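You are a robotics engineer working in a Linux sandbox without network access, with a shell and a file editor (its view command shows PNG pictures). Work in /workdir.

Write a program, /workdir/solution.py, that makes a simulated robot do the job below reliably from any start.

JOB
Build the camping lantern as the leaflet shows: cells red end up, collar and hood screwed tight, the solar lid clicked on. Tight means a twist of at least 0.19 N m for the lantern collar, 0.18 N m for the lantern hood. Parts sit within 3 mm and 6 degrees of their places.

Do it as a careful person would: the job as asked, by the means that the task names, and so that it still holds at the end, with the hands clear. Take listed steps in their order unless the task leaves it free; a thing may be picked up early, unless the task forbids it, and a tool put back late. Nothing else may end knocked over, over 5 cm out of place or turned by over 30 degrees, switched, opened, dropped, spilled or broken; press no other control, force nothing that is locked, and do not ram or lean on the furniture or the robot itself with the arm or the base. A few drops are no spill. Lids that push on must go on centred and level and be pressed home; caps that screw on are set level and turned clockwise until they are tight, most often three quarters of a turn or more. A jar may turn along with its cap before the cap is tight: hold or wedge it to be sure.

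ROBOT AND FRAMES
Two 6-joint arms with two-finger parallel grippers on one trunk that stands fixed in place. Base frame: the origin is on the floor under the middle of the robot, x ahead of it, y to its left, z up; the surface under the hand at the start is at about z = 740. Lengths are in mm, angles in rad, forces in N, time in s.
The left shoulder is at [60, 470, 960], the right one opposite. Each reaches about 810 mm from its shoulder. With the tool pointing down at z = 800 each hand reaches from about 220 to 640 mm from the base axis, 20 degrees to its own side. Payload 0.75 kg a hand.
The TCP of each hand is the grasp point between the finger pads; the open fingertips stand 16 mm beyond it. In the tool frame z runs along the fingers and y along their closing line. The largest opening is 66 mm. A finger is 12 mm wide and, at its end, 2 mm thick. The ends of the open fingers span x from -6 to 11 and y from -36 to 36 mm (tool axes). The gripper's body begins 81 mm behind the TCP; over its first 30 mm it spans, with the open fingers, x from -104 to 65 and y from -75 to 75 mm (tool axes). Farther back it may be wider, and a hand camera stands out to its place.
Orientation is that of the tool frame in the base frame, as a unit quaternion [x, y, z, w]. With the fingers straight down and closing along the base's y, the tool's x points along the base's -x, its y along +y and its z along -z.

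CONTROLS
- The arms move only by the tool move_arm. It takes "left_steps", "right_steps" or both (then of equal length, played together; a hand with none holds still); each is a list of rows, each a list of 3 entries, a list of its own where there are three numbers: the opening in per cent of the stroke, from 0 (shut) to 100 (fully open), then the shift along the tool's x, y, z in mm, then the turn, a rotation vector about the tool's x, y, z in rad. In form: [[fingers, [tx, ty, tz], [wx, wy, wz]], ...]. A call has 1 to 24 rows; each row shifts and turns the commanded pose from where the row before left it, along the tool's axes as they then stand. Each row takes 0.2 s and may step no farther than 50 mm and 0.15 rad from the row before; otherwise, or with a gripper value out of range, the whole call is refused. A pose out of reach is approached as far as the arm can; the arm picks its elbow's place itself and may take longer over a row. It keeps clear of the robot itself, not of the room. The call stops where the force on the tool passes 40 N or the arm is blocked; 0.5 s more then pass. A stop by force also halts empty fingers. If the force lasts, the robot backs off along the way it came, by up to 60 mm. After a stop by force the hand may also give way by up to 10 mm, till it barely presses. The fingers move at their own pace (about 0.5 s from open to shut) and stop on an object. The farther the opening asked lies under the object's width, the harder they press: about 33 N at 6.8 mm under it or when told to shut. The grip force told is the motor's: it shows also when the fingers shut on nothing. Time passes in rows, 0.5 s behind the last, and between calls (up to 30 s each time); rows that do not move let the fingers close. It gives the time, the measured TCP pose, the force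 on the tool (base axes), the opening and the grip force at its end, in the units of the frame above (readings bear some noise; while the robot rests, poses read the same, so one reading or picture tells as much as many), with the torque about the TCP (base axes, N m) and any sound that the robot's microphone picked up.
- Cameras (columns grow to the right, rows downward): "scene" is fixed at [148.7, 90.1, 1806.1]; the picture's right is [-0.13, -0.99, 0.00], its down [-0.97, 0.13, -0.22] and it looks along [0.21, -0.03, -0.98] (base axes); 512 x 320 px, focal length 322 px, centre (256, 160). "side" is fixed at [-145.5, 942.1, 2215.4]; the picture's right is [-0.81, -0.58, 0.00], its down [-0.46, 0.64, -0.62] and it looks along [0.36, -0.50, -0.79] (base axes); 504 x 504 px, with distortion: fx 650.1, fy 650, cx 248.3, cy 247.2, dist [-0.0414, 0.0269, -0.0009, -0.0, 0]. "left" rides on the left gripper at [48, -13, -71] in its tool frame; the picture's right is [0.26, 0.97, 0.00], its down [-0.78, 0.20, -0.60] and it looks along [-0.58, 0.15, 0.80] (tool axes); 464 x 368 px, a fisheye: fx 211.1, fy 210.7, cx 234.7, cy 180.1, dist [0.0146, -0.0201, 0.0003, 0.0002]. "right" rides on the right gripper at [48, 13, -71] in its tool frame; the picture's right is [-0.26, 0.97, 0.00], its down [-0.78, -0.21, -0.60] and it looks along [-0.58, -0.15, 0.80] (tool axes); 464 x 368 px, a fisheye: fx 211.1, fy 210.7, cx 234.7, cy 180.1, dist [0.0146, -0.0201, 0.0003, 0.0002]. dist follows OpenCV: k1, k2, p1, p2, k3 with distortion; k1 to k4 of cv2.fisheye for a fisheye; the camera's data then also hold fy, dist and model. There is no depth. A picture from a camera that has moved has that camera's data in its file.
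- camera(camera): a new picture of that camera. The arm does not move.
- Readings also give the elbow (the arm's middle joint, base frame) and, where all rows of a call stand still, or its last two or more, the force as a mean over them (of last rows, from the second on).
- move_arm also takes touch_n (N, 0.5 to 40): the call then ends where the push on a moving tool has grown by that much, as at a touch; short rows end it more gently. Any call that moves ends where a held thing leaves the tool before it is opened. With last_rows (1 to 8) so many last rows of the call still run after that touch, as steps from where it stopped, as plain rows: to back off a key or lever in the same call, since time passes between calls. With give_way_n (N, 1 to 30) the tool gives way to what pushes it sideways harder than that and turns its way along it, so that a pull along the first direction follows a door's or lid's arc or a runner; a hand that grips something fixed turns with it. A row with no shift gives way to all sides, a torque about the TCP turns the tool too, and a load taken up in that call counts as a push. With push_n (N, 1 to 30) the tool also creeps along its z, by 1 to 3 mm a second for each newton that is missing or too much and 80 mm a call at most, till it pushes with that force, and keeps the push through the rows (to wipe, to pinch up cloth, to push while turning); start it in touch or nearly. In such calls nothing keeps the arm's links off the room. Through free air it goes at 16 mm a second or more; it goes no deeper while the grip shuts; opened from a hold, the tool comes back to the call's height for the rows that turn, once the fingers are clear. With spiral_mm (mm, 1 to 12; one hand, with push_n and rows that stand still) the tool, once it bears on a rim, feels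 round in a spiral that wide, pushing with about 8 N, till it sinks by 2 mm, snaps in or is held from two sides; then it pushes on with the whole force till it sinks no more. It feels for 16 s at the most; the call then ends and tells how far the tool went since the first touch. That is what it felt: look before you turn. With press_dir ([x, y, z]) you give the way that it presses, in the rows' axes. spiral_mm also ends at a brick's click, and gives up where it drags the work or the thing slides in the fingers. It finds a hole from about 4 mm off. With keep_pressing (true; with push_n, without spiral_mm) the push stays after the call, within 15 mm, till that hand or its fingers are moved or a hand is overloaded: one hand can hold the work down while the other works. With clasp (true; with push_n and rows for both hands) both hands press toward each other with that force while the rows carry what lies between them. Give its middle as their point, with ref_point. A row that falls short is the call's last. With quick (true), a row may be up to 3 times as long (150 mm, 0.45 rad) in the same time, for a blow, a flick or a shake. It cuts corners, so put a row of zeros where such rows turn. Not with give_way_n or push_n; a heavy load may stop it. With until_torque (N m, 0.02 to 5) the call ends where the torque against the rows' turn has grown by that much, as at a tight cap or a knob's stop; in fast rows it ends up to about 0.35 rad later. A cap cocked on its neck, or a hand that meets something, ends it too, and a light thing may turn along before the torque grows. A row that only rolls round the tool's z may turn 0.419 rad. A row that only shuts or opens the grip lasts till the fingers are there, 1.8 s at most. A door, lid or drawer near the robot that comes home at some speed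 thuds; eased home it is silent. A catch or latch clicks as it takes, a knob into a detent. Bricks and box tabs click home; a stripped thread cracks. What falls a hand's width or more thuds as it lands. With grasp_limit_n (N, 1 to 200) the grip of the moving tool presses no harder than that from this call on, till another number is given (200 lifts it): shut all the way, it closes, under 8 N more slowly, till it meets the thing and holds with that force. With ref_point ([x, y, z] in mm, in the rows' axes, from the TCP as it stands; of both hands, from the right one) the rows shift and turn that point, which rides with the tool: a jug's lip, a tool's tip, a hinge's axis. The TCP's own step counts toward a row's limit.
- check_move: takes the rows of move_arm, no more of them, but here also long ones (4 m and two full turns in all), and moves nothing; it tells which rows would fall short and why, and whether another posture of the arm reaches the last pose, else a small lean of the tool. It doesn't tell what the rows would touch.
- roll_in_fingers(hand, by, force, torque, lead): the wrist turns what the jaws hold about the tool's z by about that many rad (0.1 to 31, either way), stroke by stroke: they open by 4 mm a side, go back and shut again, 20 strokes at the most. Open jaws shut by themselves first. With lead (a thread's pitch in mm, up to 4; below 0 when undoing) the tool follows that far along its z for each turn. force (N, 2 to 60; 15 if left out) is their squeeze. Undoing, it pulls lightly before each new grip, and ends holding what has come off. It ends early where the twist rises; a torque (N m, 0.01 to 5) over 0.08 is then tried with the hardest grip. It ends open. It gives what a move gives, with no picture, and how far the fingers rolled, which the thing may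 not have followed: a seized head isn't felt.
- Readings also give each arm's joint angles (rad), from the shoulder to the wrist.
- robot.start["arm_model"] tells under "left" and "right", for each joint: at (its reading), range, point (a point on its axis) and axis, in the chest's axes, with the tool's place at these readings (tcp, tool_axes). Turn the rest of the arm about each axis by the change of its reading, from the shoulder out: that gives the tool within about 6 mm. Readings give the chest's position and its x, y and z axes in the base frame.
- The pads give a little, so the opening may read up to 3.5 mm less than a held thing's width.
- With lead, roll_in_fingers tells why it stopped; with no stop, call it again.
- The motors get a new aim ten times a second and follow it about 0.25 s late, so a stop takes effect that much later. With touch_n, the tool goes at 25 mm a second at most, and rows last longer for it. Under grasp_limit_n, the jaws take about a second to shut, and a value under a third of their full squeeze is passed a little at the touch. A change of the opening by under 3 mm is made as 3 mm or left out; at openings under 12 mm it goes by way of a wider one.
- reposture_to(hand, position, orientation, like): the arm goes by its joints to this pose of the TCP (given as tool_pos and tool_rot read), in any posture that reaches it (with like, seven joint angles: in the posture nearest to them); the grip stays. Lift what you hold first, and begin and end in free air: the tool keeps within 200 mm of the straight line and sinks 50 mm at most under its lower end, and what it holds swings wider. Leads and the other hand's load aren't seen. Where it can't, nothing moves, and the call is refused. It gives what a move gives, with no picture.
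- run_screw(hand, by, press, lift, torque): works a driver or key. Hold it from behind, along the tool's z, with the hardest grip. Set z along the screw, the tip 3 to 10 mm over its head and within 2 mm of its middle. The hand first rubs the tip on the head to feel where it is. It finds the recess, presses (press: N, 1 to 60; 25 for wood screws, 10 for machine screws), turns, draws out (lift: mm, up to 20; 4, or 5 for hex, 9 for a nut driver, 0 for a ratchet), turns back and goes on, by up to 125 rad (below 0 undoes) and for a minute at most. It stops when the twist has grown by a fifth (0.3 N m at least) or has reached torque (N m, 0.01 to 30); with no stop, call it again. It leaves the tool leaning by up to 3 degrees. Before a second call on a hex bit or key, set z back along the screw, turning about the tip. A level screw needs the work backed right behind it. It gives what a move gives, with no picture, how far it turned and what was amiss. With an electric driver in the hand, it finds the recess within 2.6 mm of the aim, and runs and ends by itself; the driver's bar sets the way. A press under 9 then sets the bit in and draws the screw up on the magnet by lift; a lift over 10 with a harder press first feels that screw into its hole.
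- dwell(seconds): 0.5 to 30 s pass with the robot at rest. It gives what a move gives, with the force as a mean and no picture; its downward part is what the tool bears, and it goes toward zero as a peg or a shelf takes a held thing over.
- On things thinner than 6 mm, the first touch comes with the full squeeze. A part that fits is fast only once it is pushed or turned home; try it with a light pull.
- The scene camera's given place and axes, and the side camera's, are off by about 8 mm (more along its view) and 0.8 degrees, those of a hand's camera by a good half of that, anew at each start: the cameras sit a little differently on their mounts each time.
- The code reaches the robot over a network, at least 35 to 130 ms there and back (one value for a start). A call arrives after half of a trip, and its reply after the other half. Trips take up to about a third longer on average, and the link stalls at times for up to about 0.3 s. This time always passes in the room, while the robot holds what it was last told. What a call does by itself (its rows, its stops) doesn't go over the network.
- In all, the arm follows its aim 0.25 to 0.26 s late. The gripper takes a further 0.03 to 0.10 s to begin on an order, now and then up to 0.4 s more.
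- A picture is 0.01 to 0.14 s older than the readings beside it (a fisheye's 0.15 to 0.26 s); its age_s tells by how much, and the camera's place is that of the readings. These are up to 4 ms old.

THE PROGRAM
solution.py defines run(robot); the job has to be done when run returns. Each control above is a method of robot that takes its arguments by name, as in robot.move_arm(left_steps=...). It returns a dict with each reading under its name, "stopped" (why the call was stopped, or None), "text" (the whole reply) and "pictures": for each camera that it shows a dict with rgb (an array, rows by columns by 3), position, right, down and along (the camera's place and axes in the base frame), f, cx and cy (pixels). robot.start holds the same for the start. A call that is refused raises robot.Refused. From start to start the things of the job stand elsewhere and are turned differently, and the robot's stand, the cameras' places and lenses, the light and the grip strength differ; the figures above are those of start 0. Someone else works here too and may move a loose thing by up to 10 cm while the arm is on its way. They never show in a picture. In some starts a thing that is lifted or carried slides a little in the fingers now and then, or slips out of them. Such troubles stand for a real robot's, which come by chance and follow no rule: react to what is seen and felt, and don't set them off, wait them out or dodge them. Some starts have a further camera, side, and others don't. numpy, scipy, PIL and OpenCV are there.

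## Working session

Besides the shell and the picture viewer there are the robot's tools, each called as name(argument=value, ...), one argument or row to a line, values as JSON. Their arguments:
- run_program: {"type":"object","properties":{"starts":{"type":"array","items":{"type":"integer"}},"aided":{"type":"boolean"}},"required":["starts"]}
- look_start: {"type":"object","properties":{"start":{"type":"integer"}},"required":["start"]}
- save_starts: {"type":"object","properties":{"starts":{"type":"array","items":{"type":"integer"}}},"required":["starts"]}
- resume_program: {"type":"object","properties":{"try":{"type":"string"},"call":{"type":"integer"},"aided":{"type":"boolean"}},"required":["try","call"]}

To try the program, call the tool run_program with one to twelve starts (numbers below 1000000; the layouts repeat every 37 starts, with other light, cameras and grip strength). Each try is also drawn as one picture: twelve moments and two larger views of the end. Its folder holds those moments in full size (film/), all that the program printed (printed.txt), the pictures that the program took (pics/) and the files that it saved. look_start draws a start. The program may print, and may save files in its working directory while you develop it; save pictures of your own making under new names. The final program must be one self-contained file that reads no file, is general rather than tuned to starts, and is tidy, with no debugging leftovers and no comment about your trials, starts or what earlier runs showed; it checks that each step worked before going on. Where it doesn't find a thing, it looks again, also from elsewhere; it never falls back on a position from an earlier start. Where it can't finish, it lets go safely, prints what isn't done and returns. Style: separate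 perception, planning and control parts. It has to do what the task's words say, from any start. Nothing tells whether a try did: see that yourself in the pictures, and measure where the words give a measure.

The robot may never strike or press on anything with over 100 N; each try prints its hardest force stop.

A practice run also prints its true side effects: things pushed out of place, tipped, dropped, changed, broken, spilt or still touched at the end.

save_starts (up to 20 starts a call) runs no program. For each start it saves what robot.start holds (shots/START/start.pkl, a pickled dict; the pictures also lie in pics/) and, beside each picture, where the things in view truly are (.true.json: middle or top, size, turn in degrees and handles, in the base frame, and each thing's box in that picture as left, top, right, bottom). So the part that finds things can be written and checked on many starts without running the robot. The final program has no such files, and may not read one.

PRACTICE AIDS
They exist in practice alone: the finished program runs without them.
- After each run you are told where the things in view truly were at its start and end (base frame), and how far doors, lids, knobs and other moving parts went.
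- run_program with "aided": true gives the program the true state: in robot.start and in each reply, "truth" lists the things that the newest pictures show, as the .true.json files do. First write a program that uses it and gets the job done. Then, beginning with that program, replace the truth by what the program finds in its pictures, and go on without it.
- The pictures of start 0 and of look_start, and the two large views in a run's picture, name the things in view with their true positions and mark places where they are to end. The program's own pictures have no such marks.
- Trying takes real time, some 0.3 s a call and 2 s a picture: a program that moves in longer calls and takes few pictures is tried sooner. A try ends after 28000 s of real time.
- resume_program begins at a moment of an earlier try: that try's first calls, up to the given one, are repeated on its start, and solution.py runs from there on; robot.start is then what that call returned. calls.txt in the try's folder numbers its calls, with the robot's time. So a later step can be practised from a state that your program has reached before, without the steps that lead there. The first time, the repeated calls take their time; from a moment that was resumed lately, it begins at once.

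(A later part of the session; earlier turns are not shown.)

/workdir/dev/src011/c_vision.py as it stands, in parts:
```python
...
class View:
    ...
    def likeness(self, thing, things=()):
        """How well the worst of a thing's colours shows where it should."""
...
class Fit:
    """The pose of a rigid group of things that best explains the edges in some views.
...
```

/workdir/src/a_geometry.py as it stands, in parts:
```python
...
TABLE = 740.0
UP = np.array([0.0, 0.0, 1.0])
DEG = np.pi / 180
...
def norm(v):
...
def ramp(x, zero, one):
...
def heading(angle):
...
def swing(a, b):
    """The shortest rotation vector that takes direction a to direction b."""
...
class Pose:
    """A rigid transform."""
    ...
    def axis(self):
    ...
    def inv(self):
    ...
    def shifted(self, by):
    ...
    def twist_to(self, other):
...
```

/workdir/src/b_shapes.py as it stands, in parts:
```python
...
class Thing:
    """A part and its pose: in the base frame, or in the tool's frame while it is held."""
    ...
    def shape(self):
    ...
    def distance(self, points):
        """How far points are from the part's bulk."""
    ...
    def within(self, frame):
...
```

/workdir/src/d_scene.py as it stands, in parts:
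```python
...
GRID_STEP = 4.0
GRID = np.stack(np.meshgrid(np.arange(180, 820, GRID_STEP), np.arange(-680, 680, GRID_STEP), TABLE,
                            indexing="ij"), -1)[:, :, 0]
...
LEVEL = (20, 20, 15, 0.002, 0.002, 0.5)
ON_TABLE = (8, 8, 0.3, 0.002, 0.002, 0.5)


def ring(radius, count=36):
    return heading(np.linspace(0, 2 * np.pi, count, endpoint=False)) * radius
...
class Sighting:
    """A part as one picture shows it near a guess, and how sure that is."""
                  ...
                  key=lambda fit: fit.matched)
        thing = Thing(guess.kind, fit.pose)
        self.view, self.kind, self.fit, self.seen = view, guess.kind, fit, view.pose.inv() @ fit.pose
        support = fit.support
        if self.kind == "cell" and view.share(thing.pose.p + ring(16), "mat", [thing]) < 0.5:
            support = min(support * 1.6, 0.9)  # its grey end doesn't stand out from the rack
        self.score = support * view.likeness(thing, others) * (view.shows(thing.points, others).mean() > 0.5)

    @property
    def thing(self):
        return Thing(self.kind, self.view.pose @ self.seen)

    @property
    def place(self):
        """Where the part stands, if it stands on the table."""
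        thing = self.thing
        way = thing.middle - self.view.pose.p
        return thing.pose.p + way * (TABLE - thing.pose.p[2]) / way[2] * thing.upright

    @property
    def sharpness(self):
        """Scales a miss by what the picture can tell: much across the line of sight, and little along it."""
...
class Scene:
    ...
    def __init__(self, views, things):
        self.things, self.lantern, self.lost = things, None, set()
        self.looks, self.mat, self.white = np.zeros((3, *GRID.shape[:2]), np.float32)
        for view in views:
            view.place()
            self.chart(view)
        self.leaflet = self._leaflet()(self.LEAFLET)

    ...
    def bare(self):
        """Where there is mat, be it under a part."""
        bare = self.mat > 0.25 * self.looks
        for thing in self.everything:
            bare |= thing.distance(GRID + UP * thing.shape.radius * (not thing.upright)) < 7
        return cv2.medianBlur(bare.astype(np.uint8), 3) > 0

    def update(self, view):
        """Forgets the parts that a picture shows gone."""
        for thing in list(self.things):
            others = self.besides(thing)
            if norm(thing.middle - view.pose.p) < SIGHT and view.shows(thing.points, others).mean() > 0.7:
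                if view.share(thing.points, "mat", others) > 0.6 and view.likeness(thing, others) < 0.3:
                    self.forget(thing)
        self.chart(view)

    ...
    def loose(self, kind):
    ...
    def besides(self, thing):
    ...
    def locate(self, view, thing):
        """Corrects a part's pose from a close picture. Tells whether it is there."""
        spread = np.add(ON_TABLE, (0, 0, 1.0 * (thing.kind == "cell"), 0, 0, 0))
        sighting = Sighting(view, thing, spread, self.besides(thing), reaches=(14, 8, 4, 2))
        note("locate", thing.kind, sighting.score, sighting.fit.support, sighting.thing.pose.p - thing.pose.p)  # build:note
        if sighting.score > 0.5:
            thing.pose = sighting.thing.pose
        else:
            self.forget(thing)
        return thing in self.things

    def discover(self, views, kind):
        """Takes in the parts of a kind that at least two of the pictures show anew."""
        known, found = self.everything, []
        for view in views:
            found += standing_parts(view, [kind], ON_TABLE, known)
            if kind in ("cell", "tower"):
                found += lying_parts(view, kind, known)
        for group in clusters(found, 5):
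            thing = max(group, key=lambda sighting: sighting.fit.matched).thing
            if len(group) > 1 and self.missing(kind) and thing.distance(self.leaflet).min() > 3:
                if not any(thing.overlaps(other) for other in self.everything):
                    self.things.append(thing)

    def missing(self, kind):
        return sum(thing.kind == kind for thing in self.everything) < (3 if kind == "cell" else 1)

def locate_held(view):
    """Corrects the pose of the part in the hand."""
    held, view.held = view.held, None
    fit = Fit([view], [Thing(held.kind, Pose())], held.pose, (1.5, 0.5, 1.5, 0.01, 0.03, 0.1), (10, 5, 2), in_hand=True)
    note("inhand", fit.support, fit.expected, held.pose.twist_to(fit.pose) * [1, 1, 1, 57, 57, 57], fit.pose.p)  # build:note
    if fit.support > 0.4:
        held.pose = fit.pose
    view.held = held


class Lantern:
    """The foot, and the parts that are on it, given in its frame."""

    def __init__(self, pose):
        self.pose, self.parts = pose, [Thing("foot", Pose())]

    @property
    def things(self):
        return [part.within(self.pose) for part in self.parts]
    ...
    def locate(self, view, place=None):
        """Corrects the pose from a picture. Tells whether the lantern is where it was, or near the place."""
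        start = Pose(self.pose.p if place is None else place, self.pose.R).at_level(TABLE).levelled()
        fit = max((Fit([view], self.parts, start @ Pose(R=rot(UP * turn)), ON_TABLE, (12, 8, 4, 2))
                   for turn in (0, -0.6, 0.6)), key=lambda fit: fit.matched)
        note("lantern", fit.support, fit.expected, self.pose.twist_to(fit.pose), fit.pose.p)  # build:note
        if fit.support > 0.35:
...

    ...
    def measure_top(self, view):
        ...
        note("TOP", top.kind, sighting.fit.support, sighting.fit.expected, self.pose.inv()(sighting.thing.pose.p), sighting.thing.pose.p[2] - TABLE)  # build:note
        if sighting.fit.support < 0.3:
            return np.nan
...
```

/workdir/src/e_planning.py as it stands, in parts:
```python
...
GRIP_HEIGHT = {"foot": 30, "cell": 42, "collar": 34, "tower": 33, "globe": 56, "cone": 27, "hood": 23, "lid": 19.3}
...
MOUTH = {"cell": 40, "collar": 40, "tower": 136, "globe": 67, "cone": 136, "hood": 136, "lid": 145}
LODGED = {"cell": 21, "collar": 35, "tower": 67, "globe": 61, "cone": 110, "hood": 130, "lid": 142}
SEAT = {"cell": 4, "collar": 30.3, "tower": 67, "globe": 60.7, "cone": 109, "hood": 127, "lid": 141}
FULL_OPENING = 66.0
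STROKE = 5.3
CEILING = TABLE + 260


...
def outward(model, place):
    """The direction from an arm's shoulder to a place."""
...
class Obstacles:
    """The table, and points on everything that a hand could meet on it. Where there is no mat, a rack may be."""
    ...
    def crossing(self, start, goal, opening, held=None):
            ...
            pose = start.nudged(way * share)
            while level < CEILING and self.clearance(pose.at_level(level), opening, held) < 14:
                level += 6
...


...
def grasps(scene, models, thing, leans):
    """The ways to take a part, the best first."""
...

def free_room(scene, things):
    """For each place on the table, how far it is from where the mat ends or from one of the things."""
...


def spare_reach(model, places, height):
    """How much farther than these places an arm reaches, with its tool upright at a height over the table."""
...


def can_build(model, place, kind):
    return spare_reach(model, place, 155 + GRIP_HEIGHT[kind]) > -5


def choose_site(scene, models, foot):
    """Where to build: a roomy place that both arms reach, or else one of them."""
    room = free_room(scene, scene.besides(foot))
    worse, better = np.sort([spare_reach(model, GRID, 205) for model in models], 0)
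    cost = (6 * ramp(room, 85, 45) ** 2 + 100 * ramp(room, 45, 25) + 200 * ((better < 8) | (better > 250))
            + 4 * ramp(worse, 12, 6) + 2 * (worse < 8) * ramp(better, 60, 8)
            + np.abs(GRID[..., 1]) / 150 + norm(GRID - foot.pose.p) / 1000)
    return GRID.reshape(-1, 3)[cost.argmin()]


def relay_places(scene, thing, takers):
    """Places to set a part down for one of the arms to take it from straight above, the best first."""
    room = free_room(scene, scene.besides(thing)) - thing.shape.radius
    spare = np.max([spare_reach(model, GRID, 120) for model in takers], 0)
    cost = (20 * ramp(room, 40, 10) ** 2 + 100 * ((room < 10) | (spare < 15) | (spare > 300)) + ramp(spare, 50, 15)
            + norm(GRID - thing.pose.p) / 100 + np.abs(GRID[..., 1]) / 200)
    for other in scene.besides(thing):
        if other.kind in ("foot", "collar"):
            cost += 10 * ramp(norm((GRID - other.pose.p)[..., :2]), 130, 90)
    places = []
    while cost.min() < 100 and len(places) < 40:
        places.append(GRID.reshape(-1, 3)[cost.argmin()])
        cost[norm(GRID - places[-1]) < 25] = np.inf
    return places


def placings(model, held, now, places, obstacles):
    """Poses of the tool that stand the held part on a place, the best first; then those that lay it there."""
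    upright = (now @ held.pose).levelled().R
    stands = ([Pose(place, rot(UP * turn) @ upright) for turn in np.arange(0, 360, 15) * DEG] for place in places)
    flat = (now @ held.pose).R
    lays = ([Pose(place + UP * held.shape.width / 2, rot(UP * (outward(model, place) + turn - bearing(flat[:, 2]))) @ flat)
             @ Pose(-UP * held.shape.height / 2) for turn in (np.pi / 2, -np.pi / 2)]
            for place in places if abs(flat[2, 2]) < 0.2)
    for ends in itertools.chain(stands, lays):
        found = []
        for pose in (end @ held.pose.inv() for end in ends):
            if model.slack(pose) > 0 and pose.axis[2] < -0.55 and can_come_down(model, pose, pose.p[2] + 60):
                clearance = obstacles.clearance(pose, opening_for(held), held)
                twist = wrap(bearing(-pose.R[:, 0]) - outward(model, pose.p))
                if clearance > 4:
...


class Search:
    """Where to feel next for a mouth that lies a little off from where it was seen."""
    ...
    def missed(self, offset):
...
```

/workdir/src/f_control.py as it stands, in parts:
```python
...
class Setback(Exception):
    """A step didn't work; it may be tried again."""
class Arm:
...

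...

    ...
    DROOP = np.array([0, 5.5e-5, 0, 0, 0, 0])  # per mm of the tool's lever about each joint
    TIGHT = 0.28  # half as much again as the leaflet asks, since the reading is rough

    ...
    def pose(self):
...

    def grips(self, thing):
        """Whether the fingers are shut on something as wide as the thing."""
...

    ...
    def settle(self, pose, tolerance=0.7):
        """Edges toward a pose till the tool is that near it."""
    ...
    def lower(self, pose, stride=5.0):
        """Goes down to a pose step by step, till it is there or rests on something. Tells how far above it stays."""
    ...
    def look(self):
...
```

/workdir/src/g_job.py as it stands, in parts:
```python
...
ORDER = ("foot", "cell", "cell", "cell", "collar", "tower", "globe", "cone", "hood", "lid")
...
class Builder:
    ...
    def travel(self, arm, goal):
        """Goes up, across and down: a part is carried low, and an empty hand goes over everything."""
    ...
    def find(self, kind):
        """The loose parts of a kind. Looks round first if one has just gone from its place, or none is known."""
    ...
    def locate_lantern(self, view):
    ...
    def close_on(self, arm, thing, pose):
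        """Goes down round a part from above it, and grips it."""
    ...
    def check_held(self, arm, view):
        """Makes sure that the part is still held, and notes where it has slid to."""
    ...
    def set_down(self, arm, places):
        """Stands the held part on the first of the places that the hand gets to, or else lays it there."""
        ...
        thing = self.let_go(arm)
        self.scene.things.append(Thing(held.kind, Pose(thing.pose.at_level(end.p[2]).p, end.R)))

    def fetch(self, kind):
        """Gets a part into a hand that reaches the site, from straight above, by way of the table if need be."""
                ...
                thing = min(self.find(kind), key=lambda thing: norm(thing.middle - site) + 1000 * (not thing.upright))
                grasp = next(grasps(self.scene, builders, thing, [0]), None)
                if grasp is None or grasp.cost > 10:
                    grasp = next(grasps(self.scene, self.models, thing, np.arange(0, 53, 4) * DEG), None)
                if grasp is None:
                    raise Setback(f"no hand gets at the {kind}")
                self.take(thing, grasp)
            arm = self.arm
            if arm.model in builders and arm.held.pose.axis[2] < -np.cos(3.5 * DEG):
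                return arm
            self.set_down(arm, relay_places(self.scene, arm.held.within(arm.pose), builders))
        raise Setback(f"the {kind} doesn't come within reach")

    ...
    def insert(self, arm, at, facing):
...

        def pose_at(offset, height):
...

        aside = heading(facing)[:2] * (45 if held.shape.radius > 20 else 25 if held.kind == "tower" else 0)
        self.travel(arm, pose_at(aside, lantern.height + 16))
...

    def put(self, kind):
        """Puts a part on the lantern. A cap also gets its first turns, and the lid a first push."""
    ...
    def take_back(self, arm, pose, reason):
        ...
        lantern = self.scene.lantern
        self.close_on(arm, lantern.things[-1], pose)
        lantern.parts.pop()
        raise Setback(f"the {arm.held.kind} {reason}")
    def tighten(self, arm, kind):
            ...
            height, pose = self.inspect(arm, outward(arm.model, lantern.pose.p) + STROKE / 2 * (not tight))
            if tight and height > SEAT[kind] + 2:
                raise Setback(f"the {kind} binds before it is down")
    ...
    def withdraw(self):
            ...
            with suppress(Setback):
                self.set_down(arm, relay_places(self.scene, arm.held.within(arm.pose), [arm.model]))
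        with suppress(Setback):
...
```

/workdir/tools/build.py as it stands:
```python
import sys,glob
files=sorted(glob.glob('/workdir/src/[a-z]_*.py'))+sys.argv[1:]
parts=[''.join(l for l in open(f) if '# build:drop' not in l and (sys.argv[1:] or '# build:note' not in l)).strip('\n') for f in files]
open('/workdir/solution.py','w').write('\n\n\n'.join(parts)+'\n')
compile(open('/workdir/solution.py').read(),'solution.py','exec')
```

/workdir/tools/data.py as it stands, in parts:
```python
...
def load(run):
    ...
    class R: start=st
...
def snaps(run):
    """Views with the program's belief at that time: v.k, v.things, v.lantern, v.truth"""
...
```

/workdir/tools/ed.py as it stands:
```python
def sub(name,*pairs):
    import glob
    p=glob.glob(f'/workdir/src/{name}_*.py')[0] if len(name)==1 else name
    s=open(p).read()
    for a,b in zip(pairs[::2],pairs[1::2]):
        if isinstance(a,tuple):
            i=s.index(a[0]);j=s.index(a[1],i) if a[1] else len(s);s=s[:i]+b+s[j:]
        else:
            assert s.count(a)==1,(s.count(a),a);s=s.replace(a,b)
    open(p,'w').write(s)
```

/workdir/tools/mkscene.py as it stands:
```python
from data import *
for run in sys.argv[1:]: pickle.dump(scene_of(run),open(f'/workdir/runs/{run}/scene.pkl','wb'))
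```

```bash
cd /workdir/tools
cat > /tmp/e2.py <<'E'
from ed import sub
sub('d', '''        self.looks, self.mat, self.white = np.zeros((3, *GRID.shape[:2]), np.float32)
        for view in views:''', '''        self.looks, self.mat, self.white = np.zeros((3, *GRID.shape[:2]), np.float32)
        self.covered = np.zeros(GRID.shape[:2], bool)
        for thing in things:
            self.add(thing)
        for view in views:''',
 'self.things, self.lantern, self.lost = things, None, set()', 'self.things, self.lantern, self.lost = [], None, set()',
 ('        """Where there is mat, be it', '    def update('), '''        """Where there is mat, or a part has stood."""
        return cv2.medianBlur(((self.mat > 0.25 * self.looks) | self.covered).astype(np.uint8), 3) > 0

    def add(self, thing):
        self.things.append(thing)
        self.covered |= thing.distance(GRID + UP * (thing.shoulder - TABLE - 5)) < 7

''',
 '''                    self.things.append(thing)

    def missing''', '''                    self.add(thing)

    def missing''',
 ('def locate_held', 'class Lantern'), '''def locate_held(view):
    """Corrects the pose of the part in the hand, which may have slid down in the fingers."""
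    held, view.held = view.held, None
    down = -view.tool.R[2]
    fits = [Fit([view], [Thing(held.kind, Pose())], held.pose.shifted(down * slide), IN_HAND, (10, 5, 3, 2),
                in_hand=True) for slide in (0, 6, 12, 18)]
    fit = max(fits, key=lambda fit: fit.support + 0.1 * (fit is fits[0]))
    note("inhand", fit.support, fit.expected, held.pose.twist_to(fit.pose) * [1, 1, 1, 57, 57, 57], fit.pose.p)  # build:note
    if fit.support > 0.4:
        held.pose = fit.pose
    view.held = held


''',
 'ON_TABLE = (8, 8, 0.3, 0.002, 0.002, 0.5)\n', '''ON_TABLE = (8, 8, 0.3, 0.002, 0.002, 0.5)
CLOSE_BY = (8, 8, 0.8, 0.002, 0.002, 0.5)
IN_HAND = (1.5, 0.5, 1.5, 0.01, 0.03, 0.1)
''',
 '''        spread = np.add(ON_TABLE, (0, 0, 1.0 * (thing.kind == "cell"), 0, 0, 0))
        sighting = Sighting(view, thing, spread,''', '''        sighting = Sighting(view, thing, CLOSE_BY,''',
 'ON_TABLE, (12, 8, 4, 2))', 'CLOSE_BY, (12, 8, 4, 2))',
 'if sighting.fit.support < 0.3:', 'if sighting.fit.support + 0.2 * view.likeness(sighting.thing, below) < 0.38:')
sub('e', ('LODGED = ', 'SEAT = '), 'LODGED = {"cell": 21, "collar": 35, "tower": 68, "globe": 61, "cone": 112, "hood": 130, "lid": 143}\n',
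 'STROKE = 5.3\n', 'STROKE = 5.3\nLEANS = np.arange(0, 53, 4) * DEG\n',
 'opening, held) < 14:', 'opening, held) < 18:',
 ('def spare_reach', 'def can_build'), '''def spare_reach(model, places, height, lean=0.0):
    """How much farther than places on the table an arm reaches, with its tool at a height and leaning outward."""
    way, hand = places - model.chain.shoulder - model.errors[6:], norm(model.chain.wrist)
    return model.chain.reach - np.hypot(norm(way[..., :2]) - hand * np.sin(lean),
                                        way[..., 2] + height + hand * np.cos(lean))


def lean_needed(model):
    """For each place on the table, the least lean with which an arm can work there."""
    reached = np.array([spare_reach(model, GRID, 85, lean) > 10 for lean in LEANS])
    return np.where(reached.any(0) & (spare_reach(model, GRID, 85) < 300), LEANS[reached.argmax(0)], np.pi)


''',
 ('def choose_site', 'def placings'), '''def choose_site(scene, models, foot):
    """Where to build: a roomy place to which most parts can be brought without being set down on the way."""
    room = free_room(scene, scene.besides(foot))
    spares = np.array([spare_reach(model, GRID, 205) for model in models])
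    best = spares.max(0)
    cost = (6 * ramp(room, 85, 45) ** 2 + 100 * ramp(room, 45, 25) + 200 * ((best < 8) | (best > 250))
            + 1.5 * ramp(best, 60, 8) + np.abs(GRID[..., 1]) / 400 + norm(GRID - foot.pose.p) / 1000)
    for thing in scene.things:
        takers = [spare_reach(model, thing.pose.p, GRIP_HEIGHT[thing.kind]) > 0 for model in models]
        cost += 0.9 * ~(spares[takers] > 10).any(0)
    return GRID.reshape(-1, 3)[cost.argmin()]


def relay_costs(scene, thing, giver, takers):
    """How bad each place is for one arm to set a part down, so that one of the takers gets it from straight above."""
    room = free_room(scene, scene.besides(thing)) - thing.shape.radius
    give, take = lean_needed(giver), np.min([lean_needed(model) for model in takers], 0)
    cost = (20 * ramp(room, 40, 10) ** 2 + 100 * ((room < 10) | (give > LEANS[-1])) + 4 * give
            + 8 * (take > 0) + 8 * take + norm(GRID - thing.pose.p) / 150 + np.abs(GRID[..., 1]) / 300)
    if scene.lantern:
        cost += 10 * ramp(norm(GRID - scene.lantern.pose.p), 130, 90)
    return cost


def relay_places(scene, thing, giver, takers, lean):
    """Such places within reach of a tool that leans so much, the best first."""
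    cost, places = relay_costs(scene, thing, giver, takers) + 100 * (lean_needed(giver) > lean + 1.5 * DEG), []
    while cost.min() < 100 and len(places) < 60:
        places.append(GRID.reshape(-1, 3)[cost.argmin()])
        cost[norm(GRID - places[-1]) < 25] = np.inf
    return places


def choose_grasp(scene, models, builders, thing):
    """How to take a part: from straight above by an arm that can build with it, or else so as to pass it on."""
    options = list(itertools.islice(grasps(scene, builders, thing, [0]), int(thing.upright)))
    if not options or options[0].cost > 8:
        for model in models:
            costs = relay_costs(scene, thing, model, builders)
            leans = LEANS[LEANS >= lean_needed(model).flat[costs.argmin()]]
            for grasp in itertools.islice(itertools.chain(grasps(scene, [model], thing, leans),
                                                          grasps(scene, [model], thing, LEANS)), 1):
                grasp.cost += 8 + costs.min() + 10 * (thing.upright and grasp.lean not in leans)
                options.append(grasp)
    return min(options, key=lambda grasp: grasp.cost, default=None)


''')
sub('f', 'TIGHT = 0.28  # half as much again as the leaflet asks, since the reading is rough', 'TIGHT = 0.3  # well over what the job asks, since the reading is rough')
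sub('g', 'self.scene.things.append(Thing(held.kind', 'self.scene.add(Thing(held.kind',
 ('                grasp = next(grasps(self.scene, builders', '                if grasp is None:\n                    raise'), '                grasp = choose_grasp(self.scene, self.models, builders, thing)\n',
 '''            if arm.model in builders and arm.held.pose.axis[2] < -np.cos(3.5 * DEG):
                return arm
            self.set_down(arm, relay_places(self.scene, arm.held.within(arm.pose), builders))
''', '''            if arm.model in builders and arm.slant < 3.5 * DEG:
                return arm
            self.pass_on(arm, builders)
''',
 '    def fetch(self', '''    def pass_on(self, arm, takers):
        self.set_down(arm, relay_places(self.scene, arm.held.within(arm.pose), arm.model, takers, arm.slant))

    def fetch(self''',
 'self.set_down(arm, relay_places(self.scene, arm.held.within(arm.pose), [arm.model]))', 'self.pass_on(arm, [arm.model])',
 ('        aside = heading(facing)', '    def put('), '''        def underside():
            return arm.pose(held.pose.p) - lantern.pose(at)

        aside = heading(facing)[:2] * (45 if held.shape.radius > 20 else 25 if held.kind == "tower" else 0)
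        self.travel(arm, pose_at(aside, lantern.height + 20))
        view = self.look(arm)
        self.check_held(arm, view)
        self.locate_lantern(view)
        arm.settle(pose_at((0, 0), lantern.height + 18), 1.5)
        search, level, goal = Search(), MOUTH[held.kind], LODGED[held.kind]
        if arm.lower(pose_at((0, 0), level + 3)) > 2.5:
            self.check_held(arm, arm.look())
        for peck in range(20):
            offset = search.best()
            arm.settle(pose_at(offset, level + 2.5), 0.6)
            if arm.lower(pose_at(offset, level - 5), 2.5) < 2.5 or arm.force[2] < 4:
                arm.lower(pose_at(offset, goal - 3), 4)
            if not arm.grips(held) or underside()[2] > goal + 2.8 and peck % 3 == 0:
                self.check_held(arm, arm.look())
            *stop, level = underside()
            note("PECK", held.kind, offset, underside(), arm.force)  # build:note
            if level < goal + 2.8:
                return pose_at(offset, level)
            search.missed(stop)
        raise Setback(f"the {held.kind} doesn't go on")

''')
sub('f', '''    def grips(self''', '''    @property
    def slant(self):
        """The angle between the fingers and the axis of the part that they hold."""
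        return norm(swing(self.held.pose.axis, -UP))

    def grips(self''')
E
PYTHONPATH=. python3 /tmp/e2.py && cat > held1.py <<'E'
from data import *
import d_scene
for run in sys.argv[1:]:
    for v in snaps(run):
        if v.held:
            def note(*a):
                if norm(a[3][:3])>2.2 or a[1]<.5 or abs(a[3][4])>2: print(run,v.k,v.held or kind,'%.2f'%a[1],*a[2:])
            d_scene.note=note;kind=v.held.kind
            locate_held(v)
E
python3 held1.py 012_start{23,70,31,0,17,49} & (python3 mkscene.py 012_start{0,31,23,34,4,16,28,61}); wait; python3 mkscene.py 012_start{49,70} & python3 mkscene.py 012_start{26,17}; wait
```

```text
012_start23 188 cell 0.47 34 [-0.02  0.13  0.36  0.25 -0.06 -0.08] [ 1.84  0.07 41.97]
012_start23 276 collar 0.81 130 [ 5.67  0.19 11.5  -0.02  2.5   0.62] [15.49  0.23 44.92]
012_start23 487 globe 0.54 56 [ 0.13 -0.01  0.6  -0.01  3.08  1.49] [45.2  -0.02 33.89]
012_start23 498 globe 0.41 56 [ 0.05 -0.    0.03 -0.    0.03  0.67] [45.47 -0.02 33.58]
012_start70 742 globe 0.94 54 [ 0.39 -0.06  5.63  0.11  0.47 -0.14] [ 3.93 -0.11 62.46]
```

```bash
cd /workdir/tools && cat > plan2.py <<'E'
from data import *
from g_job import ORDER
for run in sys.argv[1:]:
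    sc,M=pickle.load(open(f'/workdir/runs/{run}/scene.pkl','rb'));t0=time.time()
    site=choose_site(sc,M,sc.loose('foot')[0]);txt=[]
    for kind in ORDER:
        B=[m for m in M if can_build(m,site,kind)];s=kind[:3]+':'
        for hop in range(5):
            thing=min(sc.loose(kind),key=lambda t:norm(t.middle-site)+1000*(not t.upright))
            g=choose_grasp(sc,M,B,thing)
            if g is None: s+='NOGRASP';break
            sc.things.remove(thing);now=g.pose(thing);held=thing.within(now.inv());slant=norm(swing(held.pose.axis,-UP))
            s+='LR'[M.index(g.model)]+('%d'%round(g.lean/DEG) if g.lean else '')
            if g.model in B and slant<3.5*DEG:
                if g.cost>4: s+='(c%.0f)'%g.cost
                if kind=='foot':
                    if next(placings(g.model,held,now,[site],Obstacles(sc,sc.everything)),None) is None: s+='NOSITE'
                    sc.lantern=Lantern(Pose(site))
                else: sc.lantern.parts.append(Thing(kind,Pose(UP*SEAT[kind])))
                break
            p=next(placings(g.model,held,now,relay_places(sc,thing,g.model,B,slant),Obstacles(sc,sc.everything)),None)
            if p is None: s+='NOPLACE';break
            sc.add(held.within(p));s+='>%d,%d>'%tuple(sc.things[-1].pose.p[:2])
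        txt.append(s)
    print(run[9:],site[:2],*txt,'%.0fs'%(time.time()-t0))
E
python3 plan2.py 012_start{0,31,23,34,4,16} & python3 plan2.py 012_start{28,61,49,70,26,17}; wait
```

```text
0 [328.  -8.] foo:L cel:L16>556,180>L cel:L cel:L col:L tow:L glo:R con:R12>592,-248>R hoo:R lid:R 2s
28 [332.   8.] foo:R cel:L cel:L cel:L col:L(c11) tow:L glo:L20>508,108>L con:L hoo:R20>576,-216>R lid:R 3s
61 [ 396. -240.] foo:R16>468,-64>R cel:R cel:R(c4) cel:L>256,72>R col:R tow:L>268,56>R glo:R con:R hoo:R lid:R 3s
31 [532. 316.] foo:L cel:L cel:L cel:L39>368,304>L col:L36>456,52>L tow:L glo:R>368,-16>L con:R>368,-16>L hoo:R>388,0>L lid:R8>388,0>L 6s
49 [508. 248.] foo:R28>328,140>L cel:L cel:L cel:L col:L tow:L glo:R8>368,44>L con:L hoo:R8>388,-4>L lid:R>388,-4>L 4s
23 [432. 128.] foo:L cel:L cel:L cel:L col:L16>572,204>L tow:L glo:L52>568,196>L con:L32>572,204>L hoo:R12>416,16>L lid:L28>568,195>L 4s
70 [ 520. -280.] foo:R cel:R cel:L12>336,-20>R cel:L>304,-8>R col:R tow:R glo:R con:R hoo:R lid:R 2s
26 [380. -92.] foo:L28>368,-44>R cel:L8>340,32>R cel:L>340,32>R cel:L8>340,32>R col:R tow:L>348,28>R glo:R con:R hoo:R lid:R 5s
34 [ 436. -148.] foo:R cel:R44>488,-268>R cel:L>400,60>R20>400,-276>R cel:L>400,60>R20>400,-276>R col:L36>516,0>R20>464,-276>R tow:L20>400,60>R16>404,-276>R glo:R con:R20>416,-20>R hoo:R lid:R 9s
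17 [348.  64.] foo:L cel:L cel:L cel:L col:L tow:L glo:R44>320,192>L con:L8>468,116>L hoo:L20>480,76>L lid:L40>480,76>L 4s
4 [380. -36.] foo:R cel:L44>496,-96>R cel:R20>496,-96>R cel:L44>496,-96>R col:R tow:L44>340,-152>R glo:R con:R hoo:R8>560,-184>R lid:R 4s
16 [324.  60.] foo:R20>392,0>L cel:L8>511,112>L cel:L cel:L col:L tow:L glo:R24>456,52>L con:R24>456,52>L hoo:L lid:R24>456,52>L 4s
```

```bash
cd /workdir/tools && cat > /tmp/e3.py <<'E'
from ed import sub
sub('e', ('def free_room','def spare_reach'), '''def free_room(scene, things, margin=0.0):
    """For each place on the table, how far it is from the things, the leaflet, or a margin beyond the mat's end."""
    room = cv2.distanceTransform(scene.bare.astype(np.uint8), cv2.DIST_L2, 5) * GRID_STEP
    benches = cv2.connectedComponents((room > 20).astype(np.uint8))[1]
    room = (room + margin * (room > 42)) * (benches == np.bincount(benches[benches > 0]).argmax())
    for thing in things:
        room = np.minimum(room, norm((GRID - thing.middle)[..., :2]) - (thing.shape.radius if thing.upright else 35))
    for point in scene.leaflet[scene.leaflet[:, 2] < TABLE + 1]:
        room = np.minimum(room, norm(GRID - point) - 40)
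    return room


''', 'room = free_room(scene, scene.besides(foot))', 'room = free_room(scene, scene.besides(foot), 25)',
'ramp(room, 85, 45)', 'ramp(room, 80, 45)')
sub('g', ('            if tight and height >', '            self.close_on(arm, lantern.things[-1], pose)\n            tight'), '''            if tight and height > SEAT[kind] + 4:
                raise Setback(f"the {kind} binds before it is down")
            if tight:
                return
''')
E
PYTHONPATH=. python3 /tmp/e3.py; python3 plan2.py 012_start{0,31,23,34,4,16} & python3 plan2.py 012_start{28,61,49,70,26,17}; wait; cd ..; python3 tools/build.py dev/rec.py
```

```text
0 [296.  24.] foo:L cel:L16>548,168>L cel:L cel:L col:L tow:L glo:R con:R12>592,-248>R hoo:R lid:R 2s
28 [300. -24.] foo:R cel:L cel:L cel:L col:L(c9) tow:L glo:L20>508,108>L con:L hoo:R20>544,-220>R lid:R 3s
61 [260.  40.] foo:L16>424,28>L cel:R(c4) cel:L cel:R col:R tow:L glo:R con:R hoo:R lid:R 2s
31 [352.  60.] foo:L cel:L cel:L cel:L39>368,304>L col:L36>484,80>L tow:L glo:R36>484,80>L con:L40>484,80>L hoo:L36>484,80>L lid:R36>464,60>L 6s
49 [312. 144.] foo:R28>328,140>L cel:L cel:L cel:L col:L tow:L glo:L40>424,76>L con:L hoo:R8>388,-4>L lid:R>388,-4>L 5s
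70 [ 516. -268.] foo:R cel:R cel:L12>336,-20>R cel:L>304,-8>R col:R tow:R glo:R con:R hoo:R lid:R 3s
23 [408. 116.] foo:L cel:L cel:L cel:L col:L16>536,144>L tow:L glo:L52>536,144>L con:L32>572,204>L hoo:R12>416,16>L lid:L28>536,143>L 5s
26 [356. -72.] foo:L28>368,-44>R cel:R12>564,-196>L>340,32>R cel:R cel:L8>340,32>R col:R tow:L40>488,-88>R glo:R con:R hoo:R lid:R 6s
17 [308.  20.] foo:L cel:L cel:L cel:L col:L tow:L glo:R con:R hoo:L20>460,56>L lid:R 1s
34 [ 408. -120.] foo:R cel:R44>532,-168>R cel:L>400,60>R20>532,-168>R cel:L>400,60>R20>532,-168>R col:L36>516,0>R20>460,-240>R tow:L20>400,60>R16>528,-172>R glo:R con:R20>536,-152>R hoo:R lid:R 11s
4 [344.   0.] foo:R cel:L20>500,100>R20>464,-60>R cel:L cel:L col:R tow:L glo:R con:R hoo:R8>560,-184>R lid:R 4s
16 [312.  68.] foo:R20>392,0>L cel:L8>511,112>L cel:L cel:L col:L tow:L glo:R20>444,39>L con:R20>444,40>L hoo:L lid:R20>440,40>L 5s
```

```bash
cd /workdir/tools && cat > /tmp/e4.py <<'E'
from ed import sub
sub('g', ('                thing = min(self.find(kind)', '            arm = self.arm\n            if arm.model in b'), '''                options = [(thing, choose_grasp(self.scene, self.models, builders, thing)) for thing in self.find(kind)]
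                thing, grasp = min(options, key=lambda option: option[1].cost if option[1] else np.inf)
                if grasp is None:
                    raise Setback(f"no hand gets at the {kind}")
                self.take(thing, grasp)
''')
E
PYTHONPATH=. python3 /tmp/e4.py; cd ..; python3 tools/build.py dev/rec.py
```

```text
(no output)
```

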